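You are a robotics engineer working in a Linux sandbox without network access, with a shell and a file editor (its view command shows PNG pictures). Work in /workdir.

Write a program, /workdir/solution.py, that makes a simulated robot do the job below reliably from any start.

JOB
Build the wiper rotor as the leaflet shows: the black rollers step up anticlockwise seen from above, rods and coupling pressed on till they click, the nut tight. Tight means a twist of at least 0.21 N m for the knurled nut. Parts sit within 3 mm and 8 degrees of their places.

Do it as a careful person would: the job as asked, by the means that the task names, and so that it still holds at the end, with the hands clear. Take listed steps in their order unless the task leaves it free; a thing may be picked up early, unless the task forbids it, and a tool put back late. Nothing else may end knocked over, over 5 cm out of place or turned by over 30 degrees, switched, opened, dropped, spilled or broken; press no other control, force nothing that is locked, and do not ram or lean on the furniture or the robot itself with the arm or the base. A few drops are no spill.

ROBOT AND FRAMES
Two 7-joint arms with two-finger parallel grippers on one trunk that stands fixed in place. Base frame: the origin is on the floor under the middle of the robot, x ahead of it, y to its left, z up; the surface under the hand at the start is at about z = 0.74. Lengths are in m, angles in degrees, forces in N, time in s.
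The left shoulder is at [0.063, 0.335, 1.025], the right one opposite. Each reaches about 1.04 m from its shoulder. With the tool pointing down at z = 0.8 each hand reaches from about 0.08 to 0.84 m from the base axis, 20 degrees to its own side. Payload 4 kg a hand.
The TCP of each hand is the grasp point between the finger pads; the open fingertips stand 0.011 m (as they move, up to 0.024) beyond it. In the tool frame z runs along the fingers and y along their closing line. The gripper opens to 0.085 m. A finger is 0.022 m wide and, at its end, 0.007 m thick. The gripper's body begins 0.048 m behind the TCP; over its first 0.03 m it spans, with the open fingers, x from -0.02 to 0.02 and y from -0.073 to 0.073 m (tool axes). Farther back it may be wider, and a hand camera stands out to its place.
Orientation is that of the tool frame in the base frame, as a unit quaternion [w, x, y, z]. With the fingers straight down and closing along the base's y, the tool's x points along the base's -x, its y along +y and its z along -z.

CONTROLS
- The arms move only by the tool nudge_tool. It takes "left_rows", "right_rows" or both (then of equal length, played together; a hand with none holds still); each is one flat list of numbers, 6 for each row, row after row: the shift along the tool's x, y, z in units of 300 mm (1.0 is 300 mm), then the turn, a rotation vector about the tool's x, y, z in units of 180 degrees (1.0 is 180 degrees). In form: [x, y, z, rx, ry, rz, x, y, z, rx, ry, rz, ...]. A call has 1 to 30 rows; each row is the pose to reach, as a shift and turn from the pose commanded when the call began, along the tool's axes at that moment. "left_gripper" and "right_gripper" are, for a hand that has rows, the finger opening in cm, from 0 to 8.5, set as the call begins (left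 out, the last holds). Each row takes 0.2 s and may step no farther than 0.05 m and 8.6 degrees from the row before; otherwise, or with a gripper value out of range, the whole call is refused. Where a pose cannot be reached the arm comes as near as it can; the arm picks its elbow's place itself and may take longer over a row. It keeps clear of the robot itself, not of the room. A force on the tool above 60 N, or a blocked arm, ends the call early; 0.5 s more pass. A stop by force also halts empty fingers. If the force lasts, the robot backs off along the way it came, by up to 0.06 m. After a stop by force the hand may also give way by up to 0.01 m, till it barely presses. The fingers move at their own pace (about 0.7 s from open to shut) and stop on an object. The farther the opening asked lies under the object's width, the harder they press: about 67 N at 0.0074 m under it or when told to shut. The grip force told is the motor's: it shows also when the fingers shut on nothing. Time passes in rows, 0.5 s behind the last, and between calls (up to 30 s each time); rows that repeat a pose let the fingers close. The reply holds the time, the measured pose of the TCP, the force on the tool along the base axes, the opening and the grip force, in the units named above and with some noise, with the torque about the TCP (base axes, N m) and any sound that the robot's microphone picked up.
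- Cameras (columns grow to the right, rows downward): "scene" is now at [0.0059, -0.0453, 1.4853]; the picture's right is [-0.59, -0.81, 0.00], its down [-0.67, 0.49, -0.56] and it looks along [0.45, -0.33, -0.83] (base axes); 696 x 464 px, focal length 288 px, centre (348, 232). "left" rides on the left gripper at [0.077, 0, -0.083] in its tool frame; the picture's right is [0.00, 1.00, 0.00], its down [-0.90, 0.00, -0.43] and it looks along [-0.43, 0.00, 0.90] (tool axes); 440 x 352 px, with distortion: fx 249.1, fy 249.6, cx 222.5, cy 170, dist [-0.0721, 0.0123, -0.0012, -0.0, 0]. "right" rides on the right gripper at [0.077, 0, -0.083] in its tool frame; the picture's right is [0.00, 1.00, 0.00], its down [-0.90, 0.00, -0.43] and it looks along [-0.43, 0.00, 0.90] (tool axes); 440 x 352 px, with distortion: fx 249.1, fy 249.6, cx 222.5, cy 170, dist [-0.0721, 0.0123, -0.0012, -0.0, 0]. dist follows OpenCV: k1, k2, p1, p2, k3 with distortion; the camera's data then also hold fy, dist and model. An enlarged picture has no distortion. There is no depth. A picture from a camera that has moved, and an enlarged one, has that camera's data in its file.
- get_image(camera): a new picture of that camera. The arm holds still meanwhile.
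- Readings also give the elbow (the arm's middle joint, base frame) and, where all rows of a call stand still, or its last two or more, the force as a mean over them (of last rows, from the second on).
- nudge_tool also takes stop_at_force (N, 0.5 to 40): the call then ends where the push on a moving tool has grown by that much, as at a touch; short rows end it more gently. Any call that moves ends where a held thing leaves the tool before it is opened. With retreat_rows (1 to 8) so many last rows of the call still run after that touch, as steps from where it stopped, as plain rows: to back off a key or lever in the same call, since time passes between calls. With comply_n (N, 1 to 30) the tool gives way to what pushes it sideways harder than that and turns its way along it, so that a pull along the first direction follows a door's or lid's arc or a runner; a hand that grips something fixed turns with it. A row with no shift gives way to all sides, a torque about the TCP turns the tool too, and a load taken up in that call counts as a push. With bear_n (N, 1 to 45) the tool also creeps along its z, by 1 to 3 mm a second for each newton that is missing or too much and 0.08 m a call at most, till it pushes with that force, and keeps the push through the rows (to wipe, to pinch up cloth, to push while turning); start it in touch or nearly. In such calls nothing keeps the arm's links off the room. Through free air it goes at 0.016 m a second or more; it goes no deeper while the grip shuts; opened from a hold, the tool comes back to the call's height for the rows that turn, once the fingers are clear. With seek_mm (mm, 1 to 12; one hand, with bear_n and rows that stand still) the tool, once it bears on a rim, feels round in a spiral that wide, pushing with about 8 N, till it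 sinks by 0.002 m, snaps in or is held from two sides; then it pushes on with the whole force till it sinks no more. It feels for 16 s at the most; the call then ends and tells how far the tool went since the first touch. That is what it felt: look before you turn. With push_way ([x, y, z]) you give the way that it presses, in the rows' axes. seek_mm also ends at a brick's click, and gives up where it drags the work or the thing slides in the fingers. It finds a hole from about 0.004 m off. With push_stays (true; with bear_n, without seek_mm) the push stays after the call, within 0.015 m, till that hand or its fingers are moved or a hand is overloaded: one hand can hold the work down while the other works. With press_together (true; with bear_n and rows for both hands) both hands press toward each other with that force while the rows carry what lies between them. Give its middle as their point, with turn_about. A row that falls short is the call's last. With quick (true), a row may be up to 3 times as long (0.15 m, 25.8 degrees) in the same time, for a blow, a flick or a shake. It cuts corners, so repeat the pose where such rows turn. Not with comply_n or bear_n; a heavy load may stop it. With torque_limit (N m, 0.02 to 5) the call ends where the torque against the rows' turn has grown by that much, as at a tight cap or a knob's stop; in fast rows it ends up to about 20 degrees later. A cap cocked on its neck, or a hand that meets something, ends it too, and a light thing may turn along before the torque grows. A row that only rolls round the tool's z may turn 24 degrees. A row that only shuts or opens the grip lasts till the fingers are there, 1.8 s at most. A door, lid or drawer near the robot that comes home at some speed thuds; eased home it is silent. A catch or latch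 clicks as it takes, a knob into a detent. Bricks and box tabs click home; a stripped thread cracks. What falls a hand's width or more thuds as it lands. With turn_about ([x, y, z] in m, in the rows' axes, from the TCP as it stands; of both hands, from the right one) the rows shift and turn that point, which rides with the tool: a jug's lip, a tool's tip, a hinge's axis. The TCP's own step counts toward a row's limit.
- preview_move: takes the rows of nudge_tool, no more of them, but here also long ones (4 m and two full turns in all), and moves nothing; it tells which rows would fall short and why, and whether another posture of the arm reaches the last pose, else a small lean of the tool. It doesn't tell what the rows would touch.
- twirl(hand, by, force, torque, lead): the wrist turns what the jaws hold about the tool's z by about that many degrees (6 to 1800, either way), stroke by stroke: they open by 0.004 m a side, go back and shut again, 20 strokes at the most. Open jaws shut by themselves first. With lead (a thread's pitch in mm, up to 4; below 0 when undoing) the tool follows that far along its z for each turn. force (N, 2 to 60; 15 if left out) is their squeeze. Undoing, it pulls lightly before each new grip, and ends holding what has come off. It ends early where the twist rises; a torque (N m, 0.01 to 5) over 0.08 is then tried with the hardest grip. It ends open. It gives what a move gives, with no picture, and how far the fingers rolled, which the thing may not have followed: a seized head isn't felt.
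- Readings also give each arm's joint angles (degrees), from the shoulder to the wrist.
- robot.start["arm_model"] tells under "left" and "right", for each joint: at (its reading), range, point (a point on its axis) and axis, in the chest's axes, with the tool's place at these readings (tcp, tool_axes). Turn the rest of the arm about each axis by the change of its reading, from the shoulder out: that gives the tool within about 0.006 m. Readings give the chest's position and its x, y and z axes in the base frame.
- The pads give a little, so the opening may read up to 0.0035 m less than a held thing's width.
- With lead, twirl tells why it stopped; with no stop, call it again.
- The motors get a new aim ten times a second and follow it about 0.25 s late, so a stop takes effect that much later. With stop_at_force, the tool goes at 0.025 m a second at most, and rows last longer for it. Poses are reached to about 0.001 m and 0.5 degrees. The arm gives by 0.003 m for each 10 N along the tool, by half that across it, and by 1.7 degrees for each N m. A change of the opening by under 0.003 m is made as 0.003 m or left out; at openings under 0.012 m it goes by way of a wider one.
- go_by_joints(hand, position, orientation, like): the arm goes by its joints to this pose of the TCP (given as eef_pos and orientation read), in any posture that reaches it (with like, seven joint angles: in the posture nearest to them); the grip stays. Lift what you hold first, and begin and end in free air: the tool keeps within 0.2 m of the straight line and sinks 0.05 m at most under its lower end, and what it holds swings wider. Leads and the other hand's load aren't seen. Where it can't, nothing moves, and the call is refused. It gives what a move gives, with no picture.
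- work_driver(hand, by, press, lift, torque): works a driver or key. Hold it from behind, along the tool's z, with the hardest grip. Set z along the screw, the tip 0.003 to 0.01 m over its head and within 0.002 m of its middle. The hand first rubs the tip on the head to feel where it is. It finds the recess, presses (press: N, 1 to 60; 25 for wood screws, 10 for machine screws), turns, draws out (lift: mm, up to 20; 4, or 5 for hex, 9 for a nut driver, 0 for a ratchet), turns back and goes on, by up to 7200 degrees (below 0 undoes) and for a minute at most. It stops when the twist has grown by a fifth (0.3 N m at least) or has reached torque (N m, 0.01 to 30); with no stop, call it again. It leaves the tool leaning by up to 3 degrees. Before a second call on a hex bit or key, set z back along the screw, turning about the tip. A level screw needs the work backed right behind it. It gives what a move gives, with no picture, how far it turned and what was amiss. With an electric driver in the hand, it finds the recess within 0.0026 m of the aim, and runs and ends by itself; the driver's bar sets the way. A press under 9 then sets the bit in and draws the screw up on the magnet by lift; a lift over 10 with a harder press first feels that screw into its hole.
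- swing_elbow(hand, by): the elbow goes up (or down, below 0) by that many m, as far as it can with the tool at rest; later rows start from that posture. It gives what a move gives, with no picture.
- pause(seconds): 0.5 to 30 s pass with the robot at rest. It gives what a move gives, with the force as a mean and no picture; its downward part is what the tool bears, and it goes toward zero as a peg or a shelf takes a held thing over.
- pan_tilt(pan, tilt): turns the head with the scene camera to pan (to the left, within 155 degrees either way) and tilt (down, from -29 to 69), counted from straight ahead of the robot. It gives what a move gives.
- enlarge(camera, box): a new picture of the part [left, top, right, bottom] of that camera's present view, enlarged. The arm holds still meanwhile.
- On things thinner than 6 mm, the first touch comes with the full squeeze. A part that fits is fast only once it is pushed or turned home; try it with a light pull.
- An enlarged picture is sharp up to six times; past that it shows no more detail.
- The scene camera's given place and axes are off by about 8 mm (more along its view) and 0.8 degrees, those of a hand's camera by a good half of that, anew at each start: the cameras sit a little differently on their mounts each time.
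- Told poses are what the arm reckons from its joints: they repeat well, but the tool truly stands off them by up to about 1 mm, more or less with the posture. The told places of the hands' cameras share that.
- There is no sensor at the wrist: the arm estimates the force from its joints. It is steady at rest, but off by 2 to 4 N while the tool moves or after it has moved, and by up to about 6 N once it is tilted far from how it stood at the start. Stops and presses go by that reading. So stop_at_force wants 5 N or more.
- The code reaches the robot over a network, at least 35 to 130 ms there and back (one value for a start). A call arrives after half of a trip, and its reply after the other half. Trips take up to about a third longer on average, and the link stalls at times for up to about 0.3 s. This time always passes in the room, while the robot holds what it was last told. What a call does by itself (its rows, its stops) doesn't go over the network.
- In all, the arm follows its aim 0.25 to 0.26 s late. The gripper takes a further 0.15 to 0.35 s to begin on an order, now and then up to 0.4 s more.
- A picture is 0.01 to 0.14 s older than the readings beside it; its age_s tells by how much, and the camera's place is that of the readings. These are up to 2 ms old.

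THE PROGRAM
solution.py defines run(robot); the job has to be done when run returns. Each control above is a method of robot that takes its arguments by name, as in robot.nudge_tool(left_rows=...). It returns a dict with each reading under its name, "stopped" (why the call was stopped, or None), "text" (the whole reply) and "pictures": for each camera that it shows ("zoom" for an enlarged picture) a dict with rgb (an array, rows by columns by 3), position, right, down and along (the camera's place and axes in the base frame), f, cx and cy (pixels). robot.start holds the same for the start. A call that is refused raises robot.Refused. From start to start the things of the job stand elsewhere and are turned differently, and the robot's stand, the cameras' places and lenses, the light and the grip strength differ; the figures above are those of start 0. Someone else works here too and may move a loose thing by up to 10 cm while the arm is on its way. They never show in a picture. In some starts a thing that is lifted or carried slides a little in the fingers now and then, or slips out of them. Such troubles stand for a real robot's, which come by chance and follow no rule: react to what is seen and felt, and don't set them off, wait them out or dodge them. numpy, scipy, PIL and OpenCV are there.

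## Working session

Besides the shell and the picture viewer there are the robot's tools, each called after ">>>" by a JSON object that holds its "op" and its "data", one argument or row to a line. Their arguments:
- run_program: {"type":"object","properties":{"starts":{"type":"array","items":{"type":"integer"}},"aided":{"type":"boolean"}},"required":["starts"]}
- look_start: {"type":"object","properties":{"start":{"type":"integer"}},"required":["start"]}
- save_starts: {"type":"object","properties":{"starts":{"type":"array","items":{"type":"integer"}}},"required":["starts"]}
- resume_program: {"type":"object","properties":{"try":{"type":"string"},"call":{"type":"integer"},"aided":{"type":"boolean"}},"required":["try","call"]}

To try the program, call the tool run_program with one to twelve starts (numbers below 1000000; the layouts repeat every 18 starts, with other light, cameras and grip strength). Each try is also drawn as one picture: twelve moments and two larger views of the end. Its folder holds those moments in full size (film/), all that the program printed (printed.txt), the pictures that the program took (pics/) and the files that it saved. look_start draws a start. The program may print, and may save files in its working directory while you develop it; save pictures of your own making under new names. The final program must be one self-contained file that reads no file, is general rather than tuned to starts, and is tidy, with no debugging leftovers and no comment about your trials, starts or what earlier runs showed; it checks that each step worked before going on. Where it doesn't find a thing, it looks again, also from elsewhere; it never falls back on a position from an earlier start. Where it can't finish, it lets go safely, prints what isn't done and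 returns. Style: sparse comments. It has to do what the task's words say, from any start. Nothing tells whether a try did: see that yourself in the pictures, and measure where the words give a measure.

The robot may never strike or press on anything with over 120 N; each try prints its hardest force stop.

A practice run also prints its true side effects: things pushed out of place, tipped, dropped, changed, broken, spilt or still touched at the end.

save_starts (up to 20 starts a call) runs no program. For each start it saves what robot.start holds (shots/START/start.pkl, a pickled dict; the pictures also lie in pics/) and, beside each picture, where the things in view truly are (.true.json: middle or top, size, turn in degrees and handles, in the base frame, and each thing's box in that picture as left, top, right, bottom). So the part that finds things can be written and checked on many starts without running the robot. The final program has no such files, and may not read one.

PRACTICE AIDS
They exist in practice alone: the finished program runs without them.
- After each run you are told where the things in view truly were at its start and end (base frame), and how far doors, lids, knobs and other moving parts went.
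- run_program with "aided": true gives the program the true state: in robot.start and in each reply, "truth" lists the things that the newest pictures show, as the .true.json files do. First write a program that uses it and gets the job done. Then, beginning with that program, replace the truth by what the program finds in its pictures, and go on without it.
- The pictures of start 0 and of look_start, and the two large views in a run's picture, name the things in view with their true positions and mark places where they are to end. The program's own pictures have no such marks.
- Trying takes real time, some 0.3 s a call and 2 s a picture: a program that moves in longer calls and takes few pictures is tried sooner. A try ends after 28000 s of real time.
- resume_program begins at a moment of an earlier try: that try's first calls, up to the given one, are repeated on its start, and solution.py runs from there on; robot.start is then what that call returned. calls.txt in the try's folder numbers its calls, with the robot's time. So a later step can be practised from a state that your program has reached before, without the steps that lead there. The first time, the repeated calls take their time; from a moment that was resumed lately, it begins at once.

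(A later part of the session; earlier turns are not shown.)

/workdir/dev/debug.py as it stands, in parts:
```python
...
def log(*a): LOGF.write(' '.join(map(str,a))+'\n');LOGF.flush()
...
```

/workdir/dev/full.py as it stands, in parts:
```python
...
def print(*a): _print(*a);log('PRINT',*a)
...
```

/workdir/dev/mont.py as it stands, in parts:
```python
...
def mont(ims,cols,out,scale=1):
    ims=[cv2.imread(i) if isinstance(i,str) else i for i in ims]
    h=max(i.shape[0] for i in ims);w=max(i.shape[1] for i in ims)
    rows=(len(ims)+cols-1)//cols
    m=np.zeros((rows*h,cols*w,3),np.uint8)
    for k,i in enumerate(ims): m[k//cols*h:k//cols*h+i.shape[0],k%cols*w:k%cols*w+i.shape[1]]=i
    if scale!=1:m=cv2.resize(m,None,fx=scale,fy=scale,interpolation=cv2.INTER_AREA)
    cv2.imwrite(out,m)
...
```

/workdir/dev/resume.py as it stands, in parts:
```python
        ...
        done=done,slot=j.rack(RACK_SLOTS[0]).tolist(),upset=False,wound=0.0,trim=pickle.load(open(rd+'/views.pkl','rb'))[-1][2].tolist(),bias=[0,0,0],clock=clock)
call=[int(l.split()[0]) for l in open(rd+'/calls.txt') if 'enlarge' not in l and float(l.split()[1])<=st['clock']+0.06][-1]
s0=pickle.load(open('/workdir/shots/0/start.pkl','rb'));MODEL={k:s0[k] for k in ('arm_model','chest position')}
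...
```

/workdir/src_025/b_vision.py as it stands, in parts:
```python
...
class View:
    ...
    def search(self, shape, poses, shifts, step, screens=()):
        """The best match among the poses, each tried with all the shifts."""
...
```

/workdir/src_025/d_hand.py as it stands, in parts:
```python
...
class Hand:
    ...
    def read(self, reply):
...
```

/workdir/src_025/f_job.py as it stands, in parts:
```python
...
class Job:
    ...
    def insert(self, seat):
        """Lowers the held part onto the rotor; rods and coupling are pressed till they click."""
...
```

>>> {"op": "run_program", "data": {
  "starts": [0,2,3,6,8,9,10,11,12,14],
  "aided": true
}}

```text
start 0: the program ran to its end; ended at 2141 s after 1058 calls; force stops 0; side effects: none; picture: runs/026_start0/film.png
truly, at the start (base frame, m): rotor shaft middle [0.406, -0.404, 0.836], turned -105.0 degrees; thrust ring middle [0.559, -0.084, 0.744], turned -110.0 degrees; short roller middle [0.312, -0.084, 0.75], turned -69.0 degrees; long roller middle [0.327, -0.025, 0.758], turned -45.0 degrees; long roller middle [0.488, 0.114, 0.758], turned 20.0 degrees; thrust ring middle [0.317, 0.078, 0.744], turned -102.0 degrees; long roller middle [0.384, -0.099, 0.758], turned -113.0 degrees; short roller middle [0.502, -0.061, 0.75], turned -170.0 degrees; long roller middle [0.539, -0.007, 0.758], turned -177.0 degrees; thrust ring middle [0.318, 0.026, 0.744], turned 33.0 degrees; long roller middle [0.441, 0.015, 0.758], turned -103.0 degrees; long roller middle [0.432, -0.072, 0.758], turned 176.0 degrees; short roller middle [0.569, -0.167, 0.75], turned -55.0 degrees; top spider middle [0.453, -0.207, 0.75], turned -14.0 degrees; distributor dish middle [0.226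, -0.484, 0.747], turned -95.0 degrees; guide rod middle [0.625, -0.235, 0.807], turned -90.0 degrees
truly, at the end (base frame, m): rotor shaft middle [0.406, -0.404, 0.836], turned -105.0 degrees; thrust ring middle [0.438, -0.373, 0.765], turned 142.0 degrees; short roller middle [0.365, -0.392, 0.815], turned -109.0 degrees; long roller middle [0.418, -0.447, 0.787], turned -11.0 degrees; long roller middle [0.418, -0.446, 0.823], turned 51.0 degrees; long roller middle [0.365, -0.392, 0.787], turned -154.0 degrees; short roller middle [0.418, -0.446, 0.851], turned -13.0 degrees; long roller middle [0.437, -0.374, 0.807], turned 61.0 degrees; long roller middle [0.363, -0.392, 0.843], turned 100.0 degrees; long roller middle [0.438, -0.372, 0.843], turned -68.0 degrees; short roller middle [0.438, -0.372, 0.779], turned -78.0 degrees; top spider middle [0.396, -0.401, 0.873], turned -106.0 degrees; distributor dish middle [0.407, -0.404, 0.89], turned -27.0 degrees; guide rod middle [0.418, -0.447, 0.812], turned -30.0 degrees; guide rod middle [0.364, -0.393, 0.812], turned -70.0 degrees; guide rod middle [0.438, -0.373, 0.812], turned -50.0 degrees
DROP thrust ring [ 69. 129. 230.]
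DROP thrust ring [245. 353.  73.]
DROP white roller [  0. -18. 247.]
DROP white roller [120.  95. 238.]
DROP white roller [157. -16.  87.]
DROP white roller [206.  63. 230.]
DROP black roller [  2. -22. 230.]
DROP top spider [184. 110. 230.]
DROP distributor dish [-18.  10. 256.]
DROP knurled nut [ -8. 182. 243.]
DROP coupling [  1.  -1. 243.]
The rotor is built.

start 2: the program ran to its end; ended at 2122 s after 1022 calls; force stops 0; side effects: none; picture: runs/026_start2/film.png
truly, at the start (base frame, m): rotor shaft middle [0.565, -0.095, 0.836], turned 12.0 degrees; thrust ring middle [0.391, -0.033, 0.744], turned 34.0 degrees; short roller middle [0.495, 0.098, 0.75], turned -29.0 degrees; long roller middle [0.547, 0.068, 0.758], turned 123.0 degrees; long roller middle [0.299, -0.385, 0.758], turned -51.0 degrees; thrust ring middle [0.641, 0.018, 0.744], turned 24.0 degrees; long roller middle [0.277, 0.014, 0.758], turned -105.0 degrees; short roller middle [0.375, 0.084, 0.75], turned -72.0 degrees; long roller middle [0.279, -0.054, 0.758], turned -1.0 degrees; thrust ring middle [0.311, 0.077, 0.744], turned -13.0 degrees; long roller middle [0.348, 0.159, 0.758], turned 2.0 degrees; long roller middle [0.296, -0.208, 0.758], turned 21.0 degrees; short roller middle [0.378, -0.372, 0.75], turned 13.0 degrees; top spider middle [0.401, -0.13, 0.75], turned 118.0 degrees; distributor dish middle [0.558, -0.223, 0.747], turned 10.0 degrees; guide rod middle [0.675, -0.185, 0.807], turned -90.0 degrees
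truly, at the end (base frame, m): rotor shaft middle [0.566, -0.095, 0.836], turned 12.0 degrees; thrust ring middle [0.576, -0.138, 0.765], turned -130.0 degrees; short roller middle [0.599, -0.065, 0.779], turned -70.0 degrees; long roller middle [0.599, -0.066, 0.843], turned 22.0 degrees; long roller middle [0.525, -0.082, 0.843], turned 97.0 degrees; thrust ring middle [0.599, -0.065, 0.765], turned -136.0 degrees; long roller middle [0.599, -0.066, 0.807], turned -154.0 degrees; short roller middle [0.525, -0.082, 0.815], turned 140.0 degrees; long roller middle [0.524, -0.082, 0.787], turned -45.0 degrees; long roller middle [0.576, -0.137, 0.823], turned 17.0 degrees; long roller middle [0.575, -0.138, 0.787], turned -94.0 degrees; short roller middle [0.576, -0.138, 0.851], turned 97.0 degrees; top spider middle [0.575, -0.088, 0.873], turned 132.0 degrees; distributor dish middle [0.525, -0.151, 0.756], turned -8.0 degrees; guide rod middle [0.599, -0.065, 0.812], turned -59.0 degrees; guide rod middle [0.575, -0.138, 0.812], turned -39.0 degrees
DROP guide rod [ -21. -135.  262.]
DROP thrust ring [ 77.  12. 233.]
DROP thrust ring [-32.  55. 230.]
DROP white roller [ 30.  82. 230.]
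white roller in layer 2 of rod A the white roller is not where it was
DROP black roller [-21. 142. 231.]
DROP white roller [-110.  -13.  236.]
DROP distributor dish [-92. -89. 220.]
distributor dish no distributor dish is to be had
distributor dish no distributor dish is to be had
LOST distributor dish
DROP knurled nut [-72. -45. 242.]
The rotor is built.

start 3: the program ran to its end; ended at 2544 s after 1222 calls; force stops 0; side effects: none; picture: runs/026_start3/film.png
truly, at the start (base frame, m): rotor shaft middle [0.485, -0.266, 0.836], turned 154.0 degrees; thrust ring middle [0.54, -0.122, 0.744], turned -164.0 degrees; short roller middle [0.476, 0.09, 0.75], turned -171.0 degrees; long roller middle [0.673, -0.004, 0.758], turned -68.0 degrees; long roller middle [0.583, 0.146, 0.758], turned -174.0 degrees; thrust ring middle [0.588, -0.08, 0.744], turned 138.0 degrees; long roller middle [0.586, -0.144, 0.758], turned -11.0 degrees; short roller middle [0.642, -0.075, 0.75], turned -60.0 degrees; long roller middle [0.615, 0.016, 0.758], turned 39.0 degrees; thrust ring middle [0.514, 0.003, 0.744], turned -16.0 degrees; long roller middle [0.533, 0.102, 0.758], turned -174.0 degrees; long roller middle [0.518, -0.049, 0.758], turned -147.0 degrees; short roller middle [0.716, -0.136, 0.75], turned -91.0 degrees; top spider middle [0.57, -0.437, 0.75], turned 9.0 degrees; distributor dish middle [0.442, -0.13, 0.747], turned 136.0 degrees; guide rod middle [0.725, -0.185, 0.807], turned -90.0 degrees
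truly, at the end (base frame, m): rotor shaft middle [0.486, -0.266, 0.836], turned 154.0 degrees; thrust ring middle [0.511, -0.302, 0.765], turned 85.0 degrees; short roller middle [0.511, -0.301, 0.851], turned -38.0 degrees; long roller middle [0.505, -0.226, 0.843], turned 153.0 degrees; long roller middle [0.443, -0.269, 0.843], turned -164.0 degrees; thrust ring middle [0.505, -0.226, 0.765], turned 20.0 degrees; long roller middle [0.511, -0.301, 0.823], turned -171.0 degrees; short roller middle [0.505, -0.226, 0.779], turned -120.0 degrees; long roller middle [0.512, -0.302, 0.787], turned -48.0 degrees; thrust ring middle [0.441, -0.27, 0.765], turned -58.0 degrees; long roller middle [0.505, -0.226, 0.807], turned -38.0 degrees; long roller middle [0.443, -0.269, 0.787], turned -157.0 degrees; short roller middle [0.443, -0.269, 0.815], turned -143.0 degrees; top spider middle [0.475, -0.266, 0.873], turned -85.0 degrees; distributor dish middle [0.486, -0.266, 0.89], turned 64.0 degrees; guide rod middle [0.511, -0.302, 0.812], turned -146.0 degrees
guide rod B the guide rod has left the fingers
DROP thrust ring [152.  13. 229.]
DROP thrust ring [ 47. -57. 232.]
DROP white roller [ 98. -15. 239.]
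DROP white roller [126. -16. 239.]
DROP black roller [ 217. -152.   77.]
DROP white roller [102.   7. 238.]
DROP black roller [ 74.  22. 229.]
DROP distributor dish [ 61.  57. 235.]
DROP knurled nut [ -40. -242.   77.]
DROP coupling [  3.  -5. 241.]
The rotor is built.

start 6: the program ran to its end; ended at 821 s after 383 calls; force stops 0; side effects: none; picture: runs/026_start6/film.png
truly, at the start (base frame, m): rotor shaft middle [0.526, -0.009, 0.836], turned 68.0 degrees; thrust ring middle [0.559, -0.154, 0.744], turned 1.0 degrees; short roller middle [0.339, -0.279, 0.75], turned 140.0 degrees; long roller middle [0.387, -0.116, 0.758], turned 29.0 degrees; long roller middle [0.439, -0.15, 0.758], turned 41.0 degrees; thrust ring middle [0.72, 0.061, 0.744], turned 31.0 degrees; long roller middle [0.665, 0.056, 0.758], turned -49.0 degrees; short roller middle [0.64, -0.063, 0.75], turned 120.0 degrees; long roller middle [0.336, 0.135, 0.758], turned -68.0 degrees; thrust ring middle [0.347, 0.072, 0.744], turned -179.0 degrees; long roller middle [0.705, -0.067, 0.758], turned -79.0 degrees; long roller middle [0.612, -0.153, 0.758], turned -113.0 degrees; short roller middle [0.531, -0.256, 0.75], turned 78.0 degrees; top spider middle [0.578, -0.409, 0.75], turned -179.0 degrees; distributor dish middle [0.407, -0.393, 0.747], turned -75.0 degrees; guide rod middle [0.725, -0.185, 0.807], turned -90.0 degrees
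truly, at the end (base frame, m): rotor shaft middle [0.526, -0.009, 0.836], turned 68.0 degrees; thrust ring middle [0.559, -0.154, 0.744], turned 1.0 degrees; short roller middle [0.339, -0.279, 0.75], turned 140.0 degrees; long roller middle [0.387, -0.116, 0.758], turned 29.0 degrees; long roller middle [0.439, -0.15, 0.758], turned 41.0 degrees; thrust ring middle [0.72, 0.061, 0.744], turned 31.0 degrees; long roller middle [0.665, 0.056, 0.758], turned -49.0 degrees; short roller middle [0.64, -0.063, 0.75], turned 120.0 degrees; long roller middle [0.336, 0.135, 0.758], turned -68.0 degrees; thrust ring middle [0.347, 0.072, 0.744], turned -179.0 degrees; long roller middle [0.705, -0.067, 0.758], turned -79.0 degrees; long roller middle [0.612, -0.153, 0.758], turned -113.0 degrees; short roller middle [0.531, -0.256, 0.75], turned 78.0 degrees; top spider middle [0.578, -0.409, 0.75], turned -179.0 degrees; guide rod middle [0.52, 0.035, 0.812], turned -18.0 degrees; guide rod middle [0.491, -0.036, 0.812], turned -106.0 degrees
DROP guide rod [-193.  -94.  229.]
guide rod C the fingers did not get hold of the guide rod
guide rod C no guide rod is to be had
guide rod C the fingers did not get hold of the guide rod
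guide rod C no guide rod is to be had
LOST guide rod C
The rotor is built.

start 8: the program ran to its end; ended at 2400 s after 1143 calls; force stops 0; side effects: none; picture: runs/026_start8/film.png
truly, at the start (base frame, m): rotor shaft middle [0.682, -0.119, 0.836], turned 175.0 degrees; thrust ring middle [0.588, 0.126, 0.744], turned 124.0 degrees; short roller middle [0.467, 0.087, 0.75], turned 154.0 degrees; long roller middle [0.726, 0.09, 0.758], turned 109.0 degrees; long roller middle [0.393, -0.387, 0.758], turned -126.0 degrees; thrust ring middle [0.514, 0.08, 0.744], turned -23.0 degrees; long roller middle [0.783, -0.063, 0.758], turned -130.0 degrees; short roller middle [0.375, -0.155, 0.75], turned -106.0 degrees; long roller middle [0.674, 0.158, 0.758], turned -4.0 degrees; thrust ring middle [0.474, 0.14, 0.744], turned -22.0 degrees; long roller middle [0.476, 0.0, 0.758], turned 64.0 degrees; long roller middle [0.664, -0.014, 0.758], turned 42.0 degrees; short roller middle [0.573, -0.119, 0.75], turned 107.0 degrees; top spider middle [0.479, -0.291, 0.75], turned -86.0 degrees; distributor dish middle [0.496, -0.13, 0.747], turned -5.0 degrees; guide rod middle [0.775, -0.185, 0.807], turned -90.0 degrees
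truly, at the end (base frame, m): rotor shaft middle [0.682, -0.119, 0.836], turned 175.0 degrees; thrust ring middle [0.642, -0.138, 0.765], turned 110.0 degrees; short roller middle [0.642, -0.138, 0.815], turned -163.0 degrees; long roller middle [0.177, 0.072, 0.059], turned -51.0 degrees; long roller middle [0.686, -0.075, 0.843], turned 113.0 degrees; thrust ring middle [0.686, -0.076, 0.765], turned 135.0 degrees; long roller middle [0.685, -0.074, 0.807], turned -156.0 degrees; short roller middle [0.718, -0.144, 0.851], turned -34.0 degrees; long roller middle [0.718, -0.143, 0.823], turned -25.0 degrees; thrust ring middle [0.718, -0.144, 0.765], turned 26.0 degrees; long roller middle [0.718, -0.144, 0.787], turned -13.0 degrees; long roller middle [0.641, -0.137, 0.787], turned 31.0 degrees; short roller middle [0.685, -0.074, 0.779], turned 147.0 degrees; top spider middle [0.672, -0.123, 0.873], turned -65.0 degrees; distributor dish middle [0.682, -0.119, 0.89], turned -5.0 degrees; guide rod middle [0.686, -0.075, 0.812], turned -139.0 degrees
DROP thrust ring [ 98.  77. 232.]
DROP thrust ring [ 99.  89. 230.]
DROP black roller [ 14.  68. 228.]
DROP white roller [-160.  145.  229.]
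DROP white roller [ 95.  -2. 236.]
DROP white roller [ 15.  40. 242.]
white roller in layer 3 of rod B no white roller is to be had
white roller in layer 3 of rod B no white roller is to be had
LOST white roller in layer 3 of rod B
DROP black roller [-22. -21. 231.]
DROP top spider [-81.  79. 248.]
knurled nut no knurled nut is to be had
knurled nut no knurled nut is to be had
LOST knurled nut
The rotor is built.

start 9: the program ran to its end; ended at 3314 s after 1462 calls; force stops 0; side effects: none; picture: runs/026_start9/film.png
truly, at the start (base frame, m): rotor shaft middle [0.606, -0.13, 0.836], turned 164.0 degrees; thrust ring middle [0.477, -0.037, 0.744], turned 111.0 degrees; short roller middle [0.414, -0.277, 0.75], turned -168.0 degrees; long roller middle [0.513, 0.023, 0.758], turned -36.0 degrees; long roller middle [0.352, -0.095, 0.758], turned -115.0 degrees; thrust ring middle [0.631, -0.31, 0.744], turned 45.0 degrees; long roller middle [0.305, -0.174, 0.758], turned -172.0 degrees; short roller middle [0.607, 0.0, 0.75], turned 50.0 degrees; long roller middle [0.477, -0.157, 0.758], turned -152.0 degrees; thrust ring middle [0.429, -0.123, 0.744], turned -146.0 degrees; long roller middle [0.311, 0.049, 0.758], turned 27.0 degrees; long roller middle [0.578, 0.076, 0.758], turned 56.0 degrees; short roller middle [0.408, 0.014, 0.75], turned 63.0 degrees; top spider middle [0.315, -0.305, 0.75], turned 112.0 degrees; distributor dish middle [0.452, -0.466, 0.747], turned 32.0 degrees; guide rod middle [0.675, -0.285, 0.807], turned -90.0 degrees
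truly, at the end (base frame, m): rotor shaft middle [0.606, -0.129, 0.836], turned 164.0 degrees; thrust ring middle [0.636, -0.161, 0.765], turned -10.0 degrees; short roller middle [0.618, -0.086, 0.779], turned -85.0 degrees; long roller middle [0.563, -0.14, 0.787], turned -46.0 degrees; long roller middle [0.637, -0.162, 0.787], turned 150.0 degrees; thrust ring middle [0.562, -0.14, 0.765], turned 143.0 degrees; long roller middle [0.618, -0.087, 0.807], turned -159.0 degrees; short roller middle [0.491, 0.121, 0.753], turned 128.0 degrees; long roller middle [0.618, -0.087, 0.843], turned 25.0 degrees; thrust ring middle [0.617, -0.087, 0.765], turned -178.0 degrees; long roller middle [0.636, -0.16, 0.823], turned 76.0 degrees; long roller middle [0.564, -0.14, 0.843], turned -7.0 degrees; short roller middle [0.564, -0.14, 0.815], turned 46.0 degrees; top spider middle [0.614, -0.138, 0.873], turned 44.0 degrees; distributor dish middle [0.606, -0.129, 0.89], turned 45.0 degrees; guide rod middle [0.618, -0.087, 0.812], turned -22.0 degrees
DROP guide rod [-102.  -42.  230.]
DROP guide rod [-181.   -2.  248.]
thrust ring on rod A the thrust ring is not where it was
DROP thrust ring [-58.  10. 230.]
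DROP black roller [129.  43. 149.]
DROP white roller [-62. 116. 220.]
DROP white roller [  1. -25. 249.]
black roller in layer 3 of rod C the fingers did not get hold of the black roller
black roller in layer 3 of rod C the fingers did not get hold of the black roller
black roller in layer 3 of rod C the fingers did not get hold of the black roller
black roller in layer 3 of rod C the fingers did not get hold of the black roller
black roller in layer 3 of rod C the fingers did not get hold of the black roller
black roller in layer 3 of rod C the fingers did not get hold of the black roller
black roller in layer 3 of rod C the fingers did not get hold of the black roller
black roller in layer 3 of rod C the fingers did not get hold of the black roller
LOST black roller in layer 3 of rod C
DROP distributor dish [-143.   21.  235.]
DROP knurled nut [-146. -158.   86.]
knurled nut no knurled nut is to be had
knurled nut no knurled nut is to be had
LOST knurled nut
The rotor is built.

start 10: the program ran to its end; ended at 377 s after 185 calls; force stops 0; side effects: none; picture: runs/026_start10/film.png
truly, at the start (base frame, m): rotor shaft middle [0.571, -0.098, 0.836], turned -81.0 degrees; thrust ring middle [0.724, -0.054, 0.744], turned 150.0 degrees; short roller middle [0.317, 0.127, 0.75], turned -96.0 degrees; long roller middle [0.595, 0.175, 0.758], turned 33.0 degrees; long roller middle [0.363, -0.175, 0.758], turned -11.0 degrees; thrust ring middle [0.61, 0.117, 0.744], turned 33.0 degrees; long roller middle [0.548, 0.064, 0.758], turned 147.0 degrees; short roller middle [0.337, 0.044, 0.75], turned -66.0 degrees; long roller middle [0.386, -0.055, 0.758], turned -131.0 degrees; thrust ring middle [0.519, 0.112, 0.744], turned 20.0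 degrees; long roller middle [0.357, -0.227, 0.758], turned 34.0 degrees; long roller middle [0.487, -0.204, 0.758], turned -147.0 degrees; short roller middle [0.495, 0.044, 0.75], turned 92.0 degrees; top spider middle [0.496, -0.306, 0.75], turned -107.0 degrees; distributor dish middle [0.655, -0.319, 0.747], turned -99.0 degrees; guide rod middle [0.725, -0.185, 0.807], turned -90.0 degrees
truly, at the end (base frame, m): rotor shaft middle [0.571, -0.098, 0.836], turned -81.0 degrees; thrust ring middle [0.724, -0.054, 0.744], turned 150.0 degrees; short roller middle [0.317, 0.127, 0.75], turned -96.0 degrees; long roller middle [0.595, 0.175, 0.758], turned 33.0 degrees; long roller middle [0.363, -0.175, 0.758], turned -11.0 degrees; thrust ring middle [0.61, 0.117, 0.744], turned 33.0 degrees; long roller middle [0.548, 0.064, 0.758], turned 147.0 degrees; short roller middle [0.337, 0.044, 0.75], turned -66.0 degrees; long roller middle [0.386, -0.055, 0.758], turned -131.0 degrees; thrust ring middle [0.519, 0.112, 0.744], turned 20.0 degrees; long roller middle [0.357, -0.227, 0.758], turned 34.0 degrees; long roller middle [0.487, -0.204, 0.758], turned -147.0 degrees; short roller middle [0.495, 0.044, 0.75], turned 92.0 degrees; top spider middle [0.496, -0.306, 0.75], turned -107.0 degrees; distributor dish middle [0.655, -0.319, 0.747], turned -99.0 degrees; guide rod middle [0.587, -0.057, 0.812], turned -37.0 degrees
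calibrating the camera the rotor is not where it was
DROP guide rod [-114. -182.  230.]
guide rod C no guide rod is to be had
guide rod C no guide rod is to be had
LOST guide rod C
The rotor is built.

start 11: the program ran to its end; ended at 2880 s after 1285 calls; force stops 0; side effects: none; picture: runs/026_start11/film.png
truly, at the start (base frame, m): rotor shaft middle [0.516, -0.183, 0.836], turned 161.0 degrees; thrust ring middle [0.513, 0.057, 0.744], turned 112.0 degrees; short roller middle [0.212, -0.048, 0.75], turned -122.0 degrees; long roller middle [0.393, -0.075, 0.758], turned 96.0 degrees; long roller middle [0.382, 0.006, 0.758], turned 68.0 degrees; thrust ring middle [0.594, -0.05, 0.744], turned 62.0 degrees; long roller middle [0.321, -0.148, 0.758], turned 86.0 degrees; short roller middle [0.284, 0.044, 0.75], turned -42.0 degrees; long roller middle [0.522, -0.014, 0.758], turned -59.0 degrees; thrust ring middle [0.269, -0.224, 0.744], turned 114.0 degrees; long roller middle [0.443, 0.036, 0.758], turned -45.0 degrees; long roller middle [0.332, -0.036, 0.758], turned -97.0 degrees; short roller middle [0.392, -0.149, 0.75], turned -160.0 degrees; top spider middle [0.407, -0.433, 0.75], turned 159.0 degrees; distributor dish middle [0.272, -0.411, 0.747], turned 11.0 degrees; guide rod middle [0.625, -0.185, 0.807], turned -90.0 degrees
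truly, at the end (base frame, m): rotor shaft middle [0.483, -0.172, 0.836], turned 165.0 degrees; thrust ring middle [0.494, -0.129, 0.765], turned 0.0 degrees; short roller middle [0.452, -0.135, 0.765], turned 126.0 degrees; long roller middle [0.495, -0.13, 0.843], turned 84.0 degrees; long roller middle [0.514, -0.202, 0.823], turned 132.0 degrees; thrust ring middle [0.514, -0.203, 0.765], turned 167.0 degrees; long roller middle [0.514, -0.202, 0.787], turned 16.0 degrees; short roller middle [0.439, -0.184, 0.815], turned -81.0 degrees; long roller middle [0.44, -0.184, 0.787], turned -65.0 degrees; long roller middle [0.439, -0.183, 0.843], turned 7.0 degrees; long roller middle [0.494, -0.13, 0.807], turned 119.0 degrees; short roller middle [0.494, -0.128, 0.779], turned -114.0 degrees; top spider middle [0.491, -0.179, 0.873], turned 46.0 degrees; distributor dish middle [0.483, -0.172, 0.89], turned 28.0 degrees; guide rod middle [0.494, -0.129, 0.812], turned -30.0 degrees; guide rod middle [0.44, -0.183, 0.812], turned -50.0 degrees
DROP thrust ring [151. -29. 201.]
DROP thrust ring [-22. -38. 229.]
DROP white roller [ 61. 152.  88.]
DROP white roller [ 71. 156. 162.]
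DROP white roller [ 99.  60. 240.]
DROP white roller [ -3.  49. 229.]
DROP black roller [-19. -14. 230.]
black roller in layer 3 of rod C no black roller is to be had
black roller in layer 3 of rod C no black roller is to be had
LOST black roller in layer 3 of rod C
DROP top spider [-276.   23.  120.]
top spider the top spider did not go home
top spider the rotor is not where it was
top spider the top spider did not go home
top spider the top spider did not go home
top spider the top spider did not go home
top spider the top spider did not go home
top spider the top spider did not go home
LOST top spider
DROP distributor dish [-239.  116.   94.]
distributor dish: it went on, but cannot be made out
DROP coupling [-65. -84. 243.]
The rotor is built.

start 12: the program ran to its end; ended at 984 s after 391 calls; force stops 0; side effects: none; picture: runs/026_start12/film.png
truly, at the start (base frame, m): rotor shaft middle [0.55, -0.142, 0.836], turned 89.0 degrees; thrust ring middle [0.364, 0.008, 0.744], turned 159.0 degrees; short roller middle [0.52, -0.289, 0.75], turned -38.0 degrees; long roller middle [0.377, -0.222, 0.758], turned 162.0 degrees; long roller middle [0.361, -0.057, 0.758], turned 152.0 degrees; thrust ring middle [0.664, -0.114, 0.744], turned -46.0 degrees; long roller middle [0.434, -0.213, 0.758], turned 72.0 degrees; short roller middle [0.317, -0.115, 0.75], turned 154.0 degrees; long roller middle [0.563, 0.019, 0.758], turned 146.0 degrees; thrust ring middle [0.565, -0.355, 0.744], turned -105.0 degrees; long roller middle [0.284, -0.164, 0.758], turned -163.0 degrees; long roller middle [0.467, -0.31, 0.758], turned 49.0 degrees; short roller middle [0.294, -0.262, 0.75], turned -41.0 degrees; top spider middle [0.387,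 -0.514, 0.75], turned 10.0 degrees; distributor dish middle [0.625, -0.466, 0.747], turned 100.0 degrees; guide rod middle [0.675, -0.285, 0.807], turned -90.0 degrees
truly, at the end (base frame, m): rotor shaft middle [0.55, -0.142, 0.836], turned 89.0 degrees; thrust ring middle [0.364, 0.008, 0.744], turned 159.0 degrees; short roller middle [0.52, -0.289, 0.75], turned -38.0 degrees; long roller middle [0.377, -0.222, 0.758], turned 162.0 degrees; long roller middle [0.361, -0.057, 0.758], turned 152.0 degrees; thrust ring middle [0.664, -0.114, 0.744], turned -46.0 degrees; long roller middle [0.434, -0.213, 0.758], turned 72.0 degrees; short roller middle [0.317, -0.115, 0.75], turned 154.0 degrees; long roller middle [0.563, 0.019, 0.758], turned 146.0 degrees; thrust ring middle [0.565, -0.355, 0.744], turned -105.0 degrees; long roller middle [0.284, -0.164, 0.758], turned -163.0 degrees; long roller middle [0.467, -0.31, 0.758], turned 49.0 degrees; short roller middle [0.294, -0.262, 0.75], turned -41.0 degrees; top spider middle [0.387, -0.514, 0.75], turned 10.0 degrees; distributor dish middle [0.625, -0.466, 0.747], turned 100.0 degrees; guide rod middle [0.594, -0.143, 0.812], turned -91.0 degrees
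DROP guide rod [  89. -134.  261.]
guide rod B the guide rod has left the fingers
guide rod B the guide rod has left the fingers
guide rod C no guide rod is to be had
guide rod C no guide rod is to be had
LOST guide rod C
The rotor is built.

start 14: the program ran to its end; ended at 2124 s after 1109 calls; force stops 0; side effects: none; picture: runs/026_start14/film.png
truly, at the start (base frame, m): rotor shaft middle [0.4, -0.057, 0.836], turned -97.0 degrees; thrust ring middle [0.537, -0.124, 0.744], turned -69.0 degrees; short roller middle [0.595, 0.106, 0.75], turned -156.0 degrees; long roller middle [0.292, 0.059, 0.758], turned 20.0 degrees; long roller middle [0.448, -0.244, 0.758], turned -3.0 degrees; thrust ring middle [0.508, 0.02, 0.744], turned -145.0 degrees; long roller middle [0.287, -0.001, 0.758], turned -50.0 degrees; short roller middle [0.348, 0.144, 0.75], turned -3.0 degrees; long roller middle [0.378, 0.063, 0.758], turned -137.0 degrees; thrust ring middle [0.495, 0.128, 0.744], turned 139.0 degrees; long roller middle [0.278, -0.06, 0.758], turned -147.0 degrees; long roller middle [0.547, -0.067, 0.758], turned 146.0 degrees; short roller middle [0.622, -0.098, 0.75], turned -122.0 degrees; top spider middle [0.271, -0.299, 0.75], turned -163.0 degrees; distributor dish middle [0.478, -0.355, 0.747], turned -124.0 degrees; guide rod middle [0.625, -0.185, 0.807], turned -90.0 degrees
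truly, at the end (base frame, m): rotor shaft middle [0.401, -0.058, 0.836], turned -98.0 degrees; thrust ring middle [0.426, -0.066, 0.756], turned -92.0 degrees; short roller middle [0.417, -0.099, 0.842], turned -42.0 degrees; long roller middle [0.418, -0.098, 0.814], turned 50.0 degrees; long roller middle [0.428, -0.024, 0.843], turned 23.0 degrees; thrust ring middle [0.427, -0.023, 0.765], turned -178.0 degrees; long roller middle [0.358, -0.053, 0.843], turned -97.0 degrees; short roller middle [0.428, -0.023, 0.779], turned 10.0 degrees; long roller middle [0.418, -0.098, 0.778], turned -106.0 degrees; thrust ring middle [0.358, -0.052, 0.765], turned 98.0 degrees; long roller middle [0.357, -0.052, 0.787], turned 178.0 degrees; long roller middle [0.427, -0.024, 0.807], turned -160.0 degrees; short roller middle [0.358, -0.053, 0.815], turned -152.0 degrees; top spider middle [0.39, -0.057, 0.873], turned -98.0 degrees; distributor dish middle [0.401, -0.058, 0.89], turned -97.0 degrees; guide rod middle [0.418, -0.099, 0.812], turned -56.0 degrees
DROP guide rod [  35. -109.  229.]
DROP guide rod [ 96.  -7. 153.]
DROP thrust ring [-19.  30. 231.]
thrust ring on rod C no thrust ring is to be had
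thrust ring on rod C no thrust ring is to be had
LOST thrust ring on rod C
DROP white roller [ 18.  52. 241.]
DROP white roller [-119. -151.  229.]
DROP white roller [ 98. 141. 149.]
DROP black roller [139. -44. 229.]
DROP distributor dish [-159. -201.   73.]
DROP knurled nut [  1.  -0. 242.]
DROP coupling [-89.  26. 243.]
The rotor is built.
```

```bash
cd /workdir; for s in 6 10 12; do echo "--- $s"; awk '/^DROP/{f=1} f' runs/026_start$s/log.txt | grep "DROP\|PRINT\|TRUTH\|examine guide\|turn \|landing\|^==\|play<grip<pick\|play<go<pick" | cut -c1-170 | head -28; done
```

```text
--- 6
DROP guide rod [ 647.4 -185.4  969.7] rel rotor [-193.4  -93.8  229.2]
PRINT guide rod C the move was cut short
  examine guide rod 90 [476.5 307.6 745. ] 0.49 views 41 44 -> None
  examine guide rod 90 [477.  276.2 745.1] 0.58 views 65 68 -> (90, array([476. , 274.9, 744.2]), -90, 90)
  examine guide rod 90 [476.  274.9 744.2] 1.00 views 68 71 -> (90, array([476.1, 273.3, 744.4]), -90, 90)
  turn inf None
play<grip<pick t=354.0 [477.1 267.7 767.2] F [ 3.5 -0.8  3. ] w 14.4 g 30 
play<grip<pick t=355.2 [477.5 267.9 767.1] F [ 3.7 -1.2  3.2] w 18.9 g 0 
PRINT guide rod C the fingers did not get hold of the guide rod
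PRINT guide rod C no guide rod is to be had
  examine guide rod 90 [477.8 278.5 745.1] 0.46 views 134 137 -> (90, array([476.4, 274.2, 745.8]), -92, 90)
  examine guide rod 90 [476.4 274.2 745.8] 1.00 views 137 140 -> (90, array([476. , 274.7, 744.8]), -90, 90)
  turn inf None
play<grip<pick t=624.6 [477.6 269.4 767.9] F [ 3.1 -2.2  2.3] w 14.1 g 30 
play<grip<pick t=626.0 [477.4 268.8 767.8] F [ 1.6 -0.1  5.6] w 19.2 g 0 
PRINT guide rod C the fingers did not get hold of the guide rod
  examine guide rod 90 [472.5 275.7 745.1] 0.48 views 182 185 -> (90, array([476.5, 275.8, 744.9]), -90, 90)
  examine guide rod 90 [476.5 275.8 744.9] 1.00 views 185 188 -> None
PRINT guide rod C no guide rod is to be had
PRINT LOST guide rod C
PRINT The rotor is built.
--- 10
DROP guide rod [ 698.9 -271.5  970.2] rel rotor [-114.  -182.3  230. ]
PRINT guide rod C the move was cut short
PRINT guide rod C no guide rod is to be had
PRINT guide rod C no guide rod is to be had
PRINT LOST guide rod C
PRINT The rotor is built.
--- 12
DROP guide rod [ 636.1 -277.7 1001. ] rel rotor [  88.9 -133.9  261.2]
PRINT guide rod B the move was cut short
  examine guide rod 90 [ 603.1 -225.2  744.9] 0.94 views 55 58 -> None
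play<grip<pick t=292.1 [ 676.3 -403.8  867.9] F [-0.9  0.  -0.4] w 9.5 g 45 
PRINT guide rod B the guide rod has left the fingers
  examine guide rod 90 [ 602.7 -225.   744.9] 0.91 views 81 84 -> None
play<grip<pick t=532.4 [ 676.2 -403.7  867.5] F [-1.  -0.1 -1.2] w 9.5 g 45 
PRINT guide rod B the guide rod has left the fingers
  examine guide rod 90 [ 602.8 -225.   745. ] 0.96 views 122 125 -> None
play<grip<pick t=664.9 [ 676.  -404.6  868.7] F [-0.8  1.4 -1.6] w 9.5 g 45 
== guide rod C cpu 254
  examine guide rod 90 [ 603.1 -225.1  744.9] 0.94 views 153 156 -> None
  examine guide rod 90 [434.  337.3 744.8] 0.59 views 156 159 -> None
  examine guide rod 90 [387.1 240.4 744.9] 0.54 views 159 162 -> None
PRINT guide rod C no guide rod is to be had
  examine guide rod 90 [ 602.9 -225.   744.9] 0.93 views 186 189 -> None
PRINT guide rod C no guide rod is to be had
PRINT LOST guide rod C
PRINT The rotor is built.
```

```bash
cd /workdir && ls runs/026_start6/film | head -20; cat dev/mont.py; python - <<'E'
import cv2,numpy as np
ims=[cv2.imread(f'/workdir/runs/026_start{s}/film.png')[600:1000] for s in (6,10,12)]
cv2.imwrite('/tmp/m.png',np.vstack(ims))
E
```

```text
00_0s.png
01_32s.png
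02_62s.png
03_93s.png
04_118s.png
05_150s.png
06_227s.png
07_309s.png
08_412s.png
09_554s.png
10_688s.png
11_821s.png
import sys,cv2,numpy as np
def mont(ims,cols,out,scale=1):
    ims=[cv2.imread(i) if isinstance(i,str) else i for i in ims]
    h=max(i.shape[0] for i in ims);w=max(i.shape[1] for i in ims)
    rows=(len(ims)+cols-1)//cols
    m=np.zeros((rows*h,cols*w,3),np.uint8)
    for k,i in enumerate(ims): m[k//cols*h:k//cols*h+i.shape[0],k%cols*w:k%cols*w+i.shape[1]]=i
    if scale!=1:m=cv2.resize(m,None,fx=scale,fy=scale,interpolation=cv2.INTER_AREA)
    cv2.imwrite(out,m)
if __name__=='__main__':
    mont(sys.argv[3:],int(sys.argv[2]),sys.argv[1])
```

View /tmp/m.png

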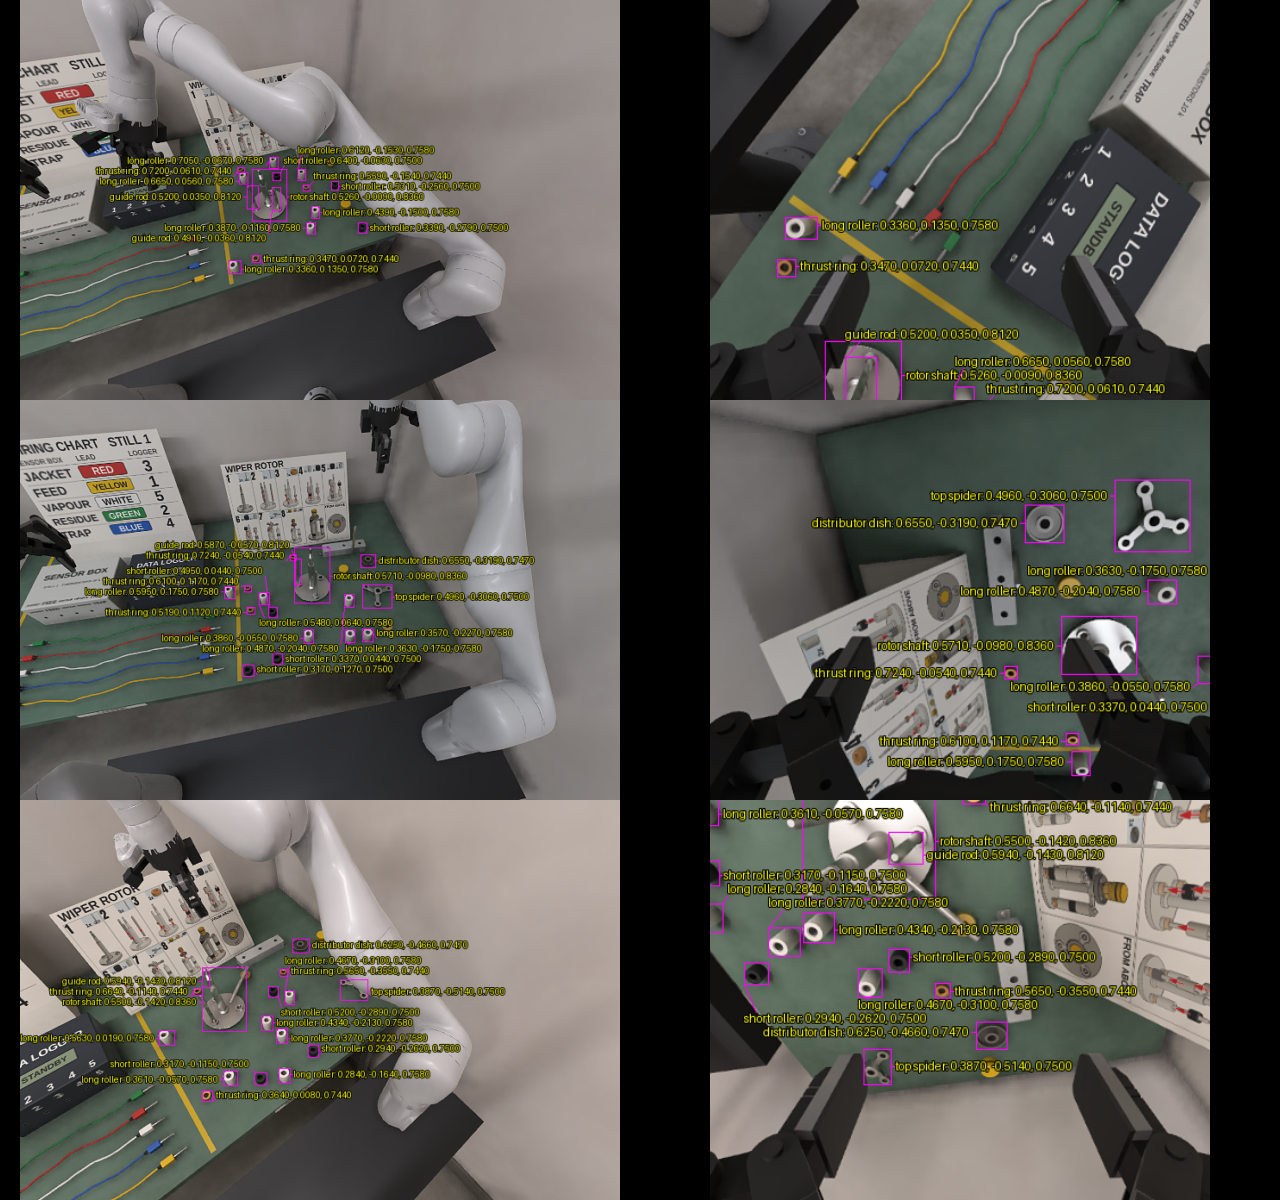

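```bash
cd /workdir && grep -c TRUTH runs/026_start*/log.txt; ls runs/026_start6 | grep -v '^o[0-9]'; ls runs/026_start6/pics | wc -l; ls runs/026_start6/pics | sed -n 1,8p; cat dev/load.py dev/t13.py; grep -n "TRUTH" runs/026_start6/log.txt | head -5
```

```text
runs/026_start0/log.txt:30
runs/026_start10/log.txt:14
runs/026_start11/log.txt:40
runs/026_start12/log.txt:14
runs/026_start14/log.txt:29
runs/026_start2/log.txt:28
runs/026_start3/log.txt:35
runs/026_start6/log.txt:14
runs/026_start8/log.txt:34
runs/026_start9/log.txt:29
calls.txt
film
film.png
joints.npy
log.txt
pics
printed.txt
solution.py
states.pkl
views.pkl
382
000_left.json
000_left.png
000_right.json
000_right.png
000_scene.json
000_scene.png
005_zoom.json
005_zoom.png
import glob,pickle,json,sys,time
for _f in sorted(glob.glob('/workdir/src/*.py')): exec(open(_f).read())
sys.path.insert(0,'/workdir/dev')
from mont import mont
np.set_printoptions(precision=2,suppress=True,linewidth=200)
def truth(s):
    th={}
    for c in ['scene','left','right']:
        for t in json.load(open(f'/workdir/shots/{s%18}/pics/000_{c}.true.json'))['things']: th[(t['name'],tuple(t['centre']))]=t
    return list(th.values())
def draw(v,items,k=1):
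    im=cv2.resize(v.rgb[...,::-1],None,fx=k,fy=k,interpolation=cv2.INTER_CUBIC)
    for shape,pose in items:
        X,_=v.outline(shape,pose)
        for u in (v.pixel(pose(X))+.5)*k-.5:
            cv2.circle(im,tuple(np.round(u*16).astype(int)),10,(0,0,255),-1,cv2.LINE_AA,4)
    return im
exec(open('/workdir/dev/load.py').read())
import re
def getview(run,n):
    V=pickle.load(open(run+'/views.pkl','rb'));x=[v for v in V if v[0]<=n][-1];v=View(x[1],x[2]);v.boxes=np.delete(gripper_boxes(x[3]),range(1,7),0);return v
def picks(name):
    for run in sorted(glob.glob('/workdir/runs/02[01]*')):
        L=open(run+'/log.txt').read().split('\n');k=[i for i,l in enumerate(L) if l.startswith('== '+name)]
        if not k: continue
        m=[x for x in (re.search(r'\[(\d+)\] fit pick \[(.*?)\] y (\S+)',l) for l in L[k[0]:]) if x]
        if m: yield run,getview(run,int(m[0].group(1))),upright(vec(*m[0].group(2).split()),float(m[0].group(3)))
if __name__=='__main__':
  for name,R,H in (('coupling',17,22),('knurled',16,17)):
    ims=[]
    for run,v,pose in picks(name):
        pose=upright((*pose.p[:2],pose.p[2]),bearing(v.eye.p-pose.p))
        z=np.arange(-4,H+4,0.1);a=np.radians(np.arange(-25,26,1.))
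        P=np.stack([R*np.cos(a)[None]+0*z[:,None],R*np.sin(a)[None]+0*z[:,None],z[:,None]+0*a],-1)
        im=sample(v.rgb,v.pixel(pose(P)),cv2.INTER_CUBIC);ims.append(im[::-1,:,::-1])
        g=np.log(im.astype(float)+20).mean(1);d=np.linalg.norm(g[4:]-g[:-4],axis=1);pk=[i for i in range(1,len(d)-1) if d[i]>0.025 and d[i]==d[max(0,i-6):i+7].max()]
        e=pose.local(v.eye.p);print(run[-7:],'z %.1f'%pose.p[2],'slope %.2f'%((e[0]-R)/e[2]),z[np.array(pk)+2])
    mont(ims,len(ims),f'/tmp/{name}.png')
  mont(['/tmp/coupling.png','/tmp/knurled.png'],1,'/tmp/m.png')
6:TRUTH ('thrust ring', 559, -154, 744) {'size': [0.022, 0.022, 0.009], 'yaw': 1.0, 'tilt': 0, 'foot_top_z': [0.74, 0.749]}
7:TRUTH ('short roller', 339, -279, 750) {'size': [0.026, 0.026, 0.02], 'yaw': 140.0, 'tilt': 0, 'foot_top_z': [0.74, 0.76]}
8:TRUTH ('long roller', 387, -116, 758) {'size': [0.026, 0.026, 0.036], 'yaw': 29.0, 'tilt': 0, 'foot_top_z': [0.74, 0.776]}
9:TRUTH ('long roller', 439, -150, 758) {'size': [0.026, 0.026, 0.036], 'yaw': 41.0, 'tilt': 0, 'foot_top_z': [0.74, 0.776]}
10:TRUTH ('thrust ring', 720, 61, 744) {'size': [0.022, 0.022, 0.009], 'yaw': 31.0, 'tilt': 0, 'foot_top_z': [0.74, 0.749]}
```

```bash
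cd /workdir && cat > dev/after.py <<'E'
"""after.py run_dir 'regex in log' count [skip] [scale]: montage of the pictures taken after that log line -> /tmp/m.png"""
import sys,re,pickle,numpy as np,cv2
sys.path.insert(0,'/workdir/dev')
from mont import mont
def index(rd,pat,nth=0):
    L=open(rd+'/log.txt').read().split('\n');k=[i for i,l in enumerate(L) if re.search(pat,l)][nth]
    t=float([re.search(r' t=(\S+)',l).group(1) for l in L[:k] if ' t=' in l][-1])
    C=[l.split() for l in open(rd+'/calls.txt')];j=[i for i,c in enumerate(C) if 'enlarge' not in c[2] and float(c[1])<=t+.06][-1]
    return sum('enlarge' in c[2] for c in C[:j]),int(C[j][0])
if __name__=='__main__':
    rd,pat,n=sys.argv[1],sys.argv[2],int(sys.argv[3]);pat,_,nth=pat.partition('#');i,call=index(rd,pat,int(nth or 0));i+=int((sys.argv[4:]or[0])[0]);V=pickle.load(open(rd+'/views.pkl','rb'));ims=[]
    for k in range(i,min(i+n,len(V))):
        im=np.ascontiguousarray(V[k][1]['rgb'][...,::-1]);cv2.putText(im,str(k),(4,16),0,.6,(0,255,255),2);ims.append(im)
    mont(ims,min(n,int((sys.argv[6:]or[3])[0])),'/tmp/m.png',float((sys.argv[5:]or[1])[0]));print('view',i,'call',call)
E
head -3 runs/026_start6/calls.txt; python dev/after.py runs/026_start6 '^DROP' 4 4 1 4; cp /tmp/m.png /tmp/a.png;python dev/after.py runs/026_start6 '^DROP' 4 14 1 4; cp /tmp/m.png /tmp/b.png; python dev/after.py runs/026_start10 '^DROP' 4 4 1 4; cp /tmp/m.png /tmp/c.png;python dev/after.py runs/026_start10 '^DROP' 4 14 1 4; cp /tmp/m.png /tmp/d.png; python dev/mont.py /tmp/m.png 1 /tmp/a.png /tmp/b.png /tmp/c.png /tmp/d.png
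```

```text
1 2.7 s nudge_tool
2 11.8 s go_by_joints
3 13.7 s go_by_joints
view 4 call 74
view 14 call 74
view 4 call 82
view 14 call 82
```

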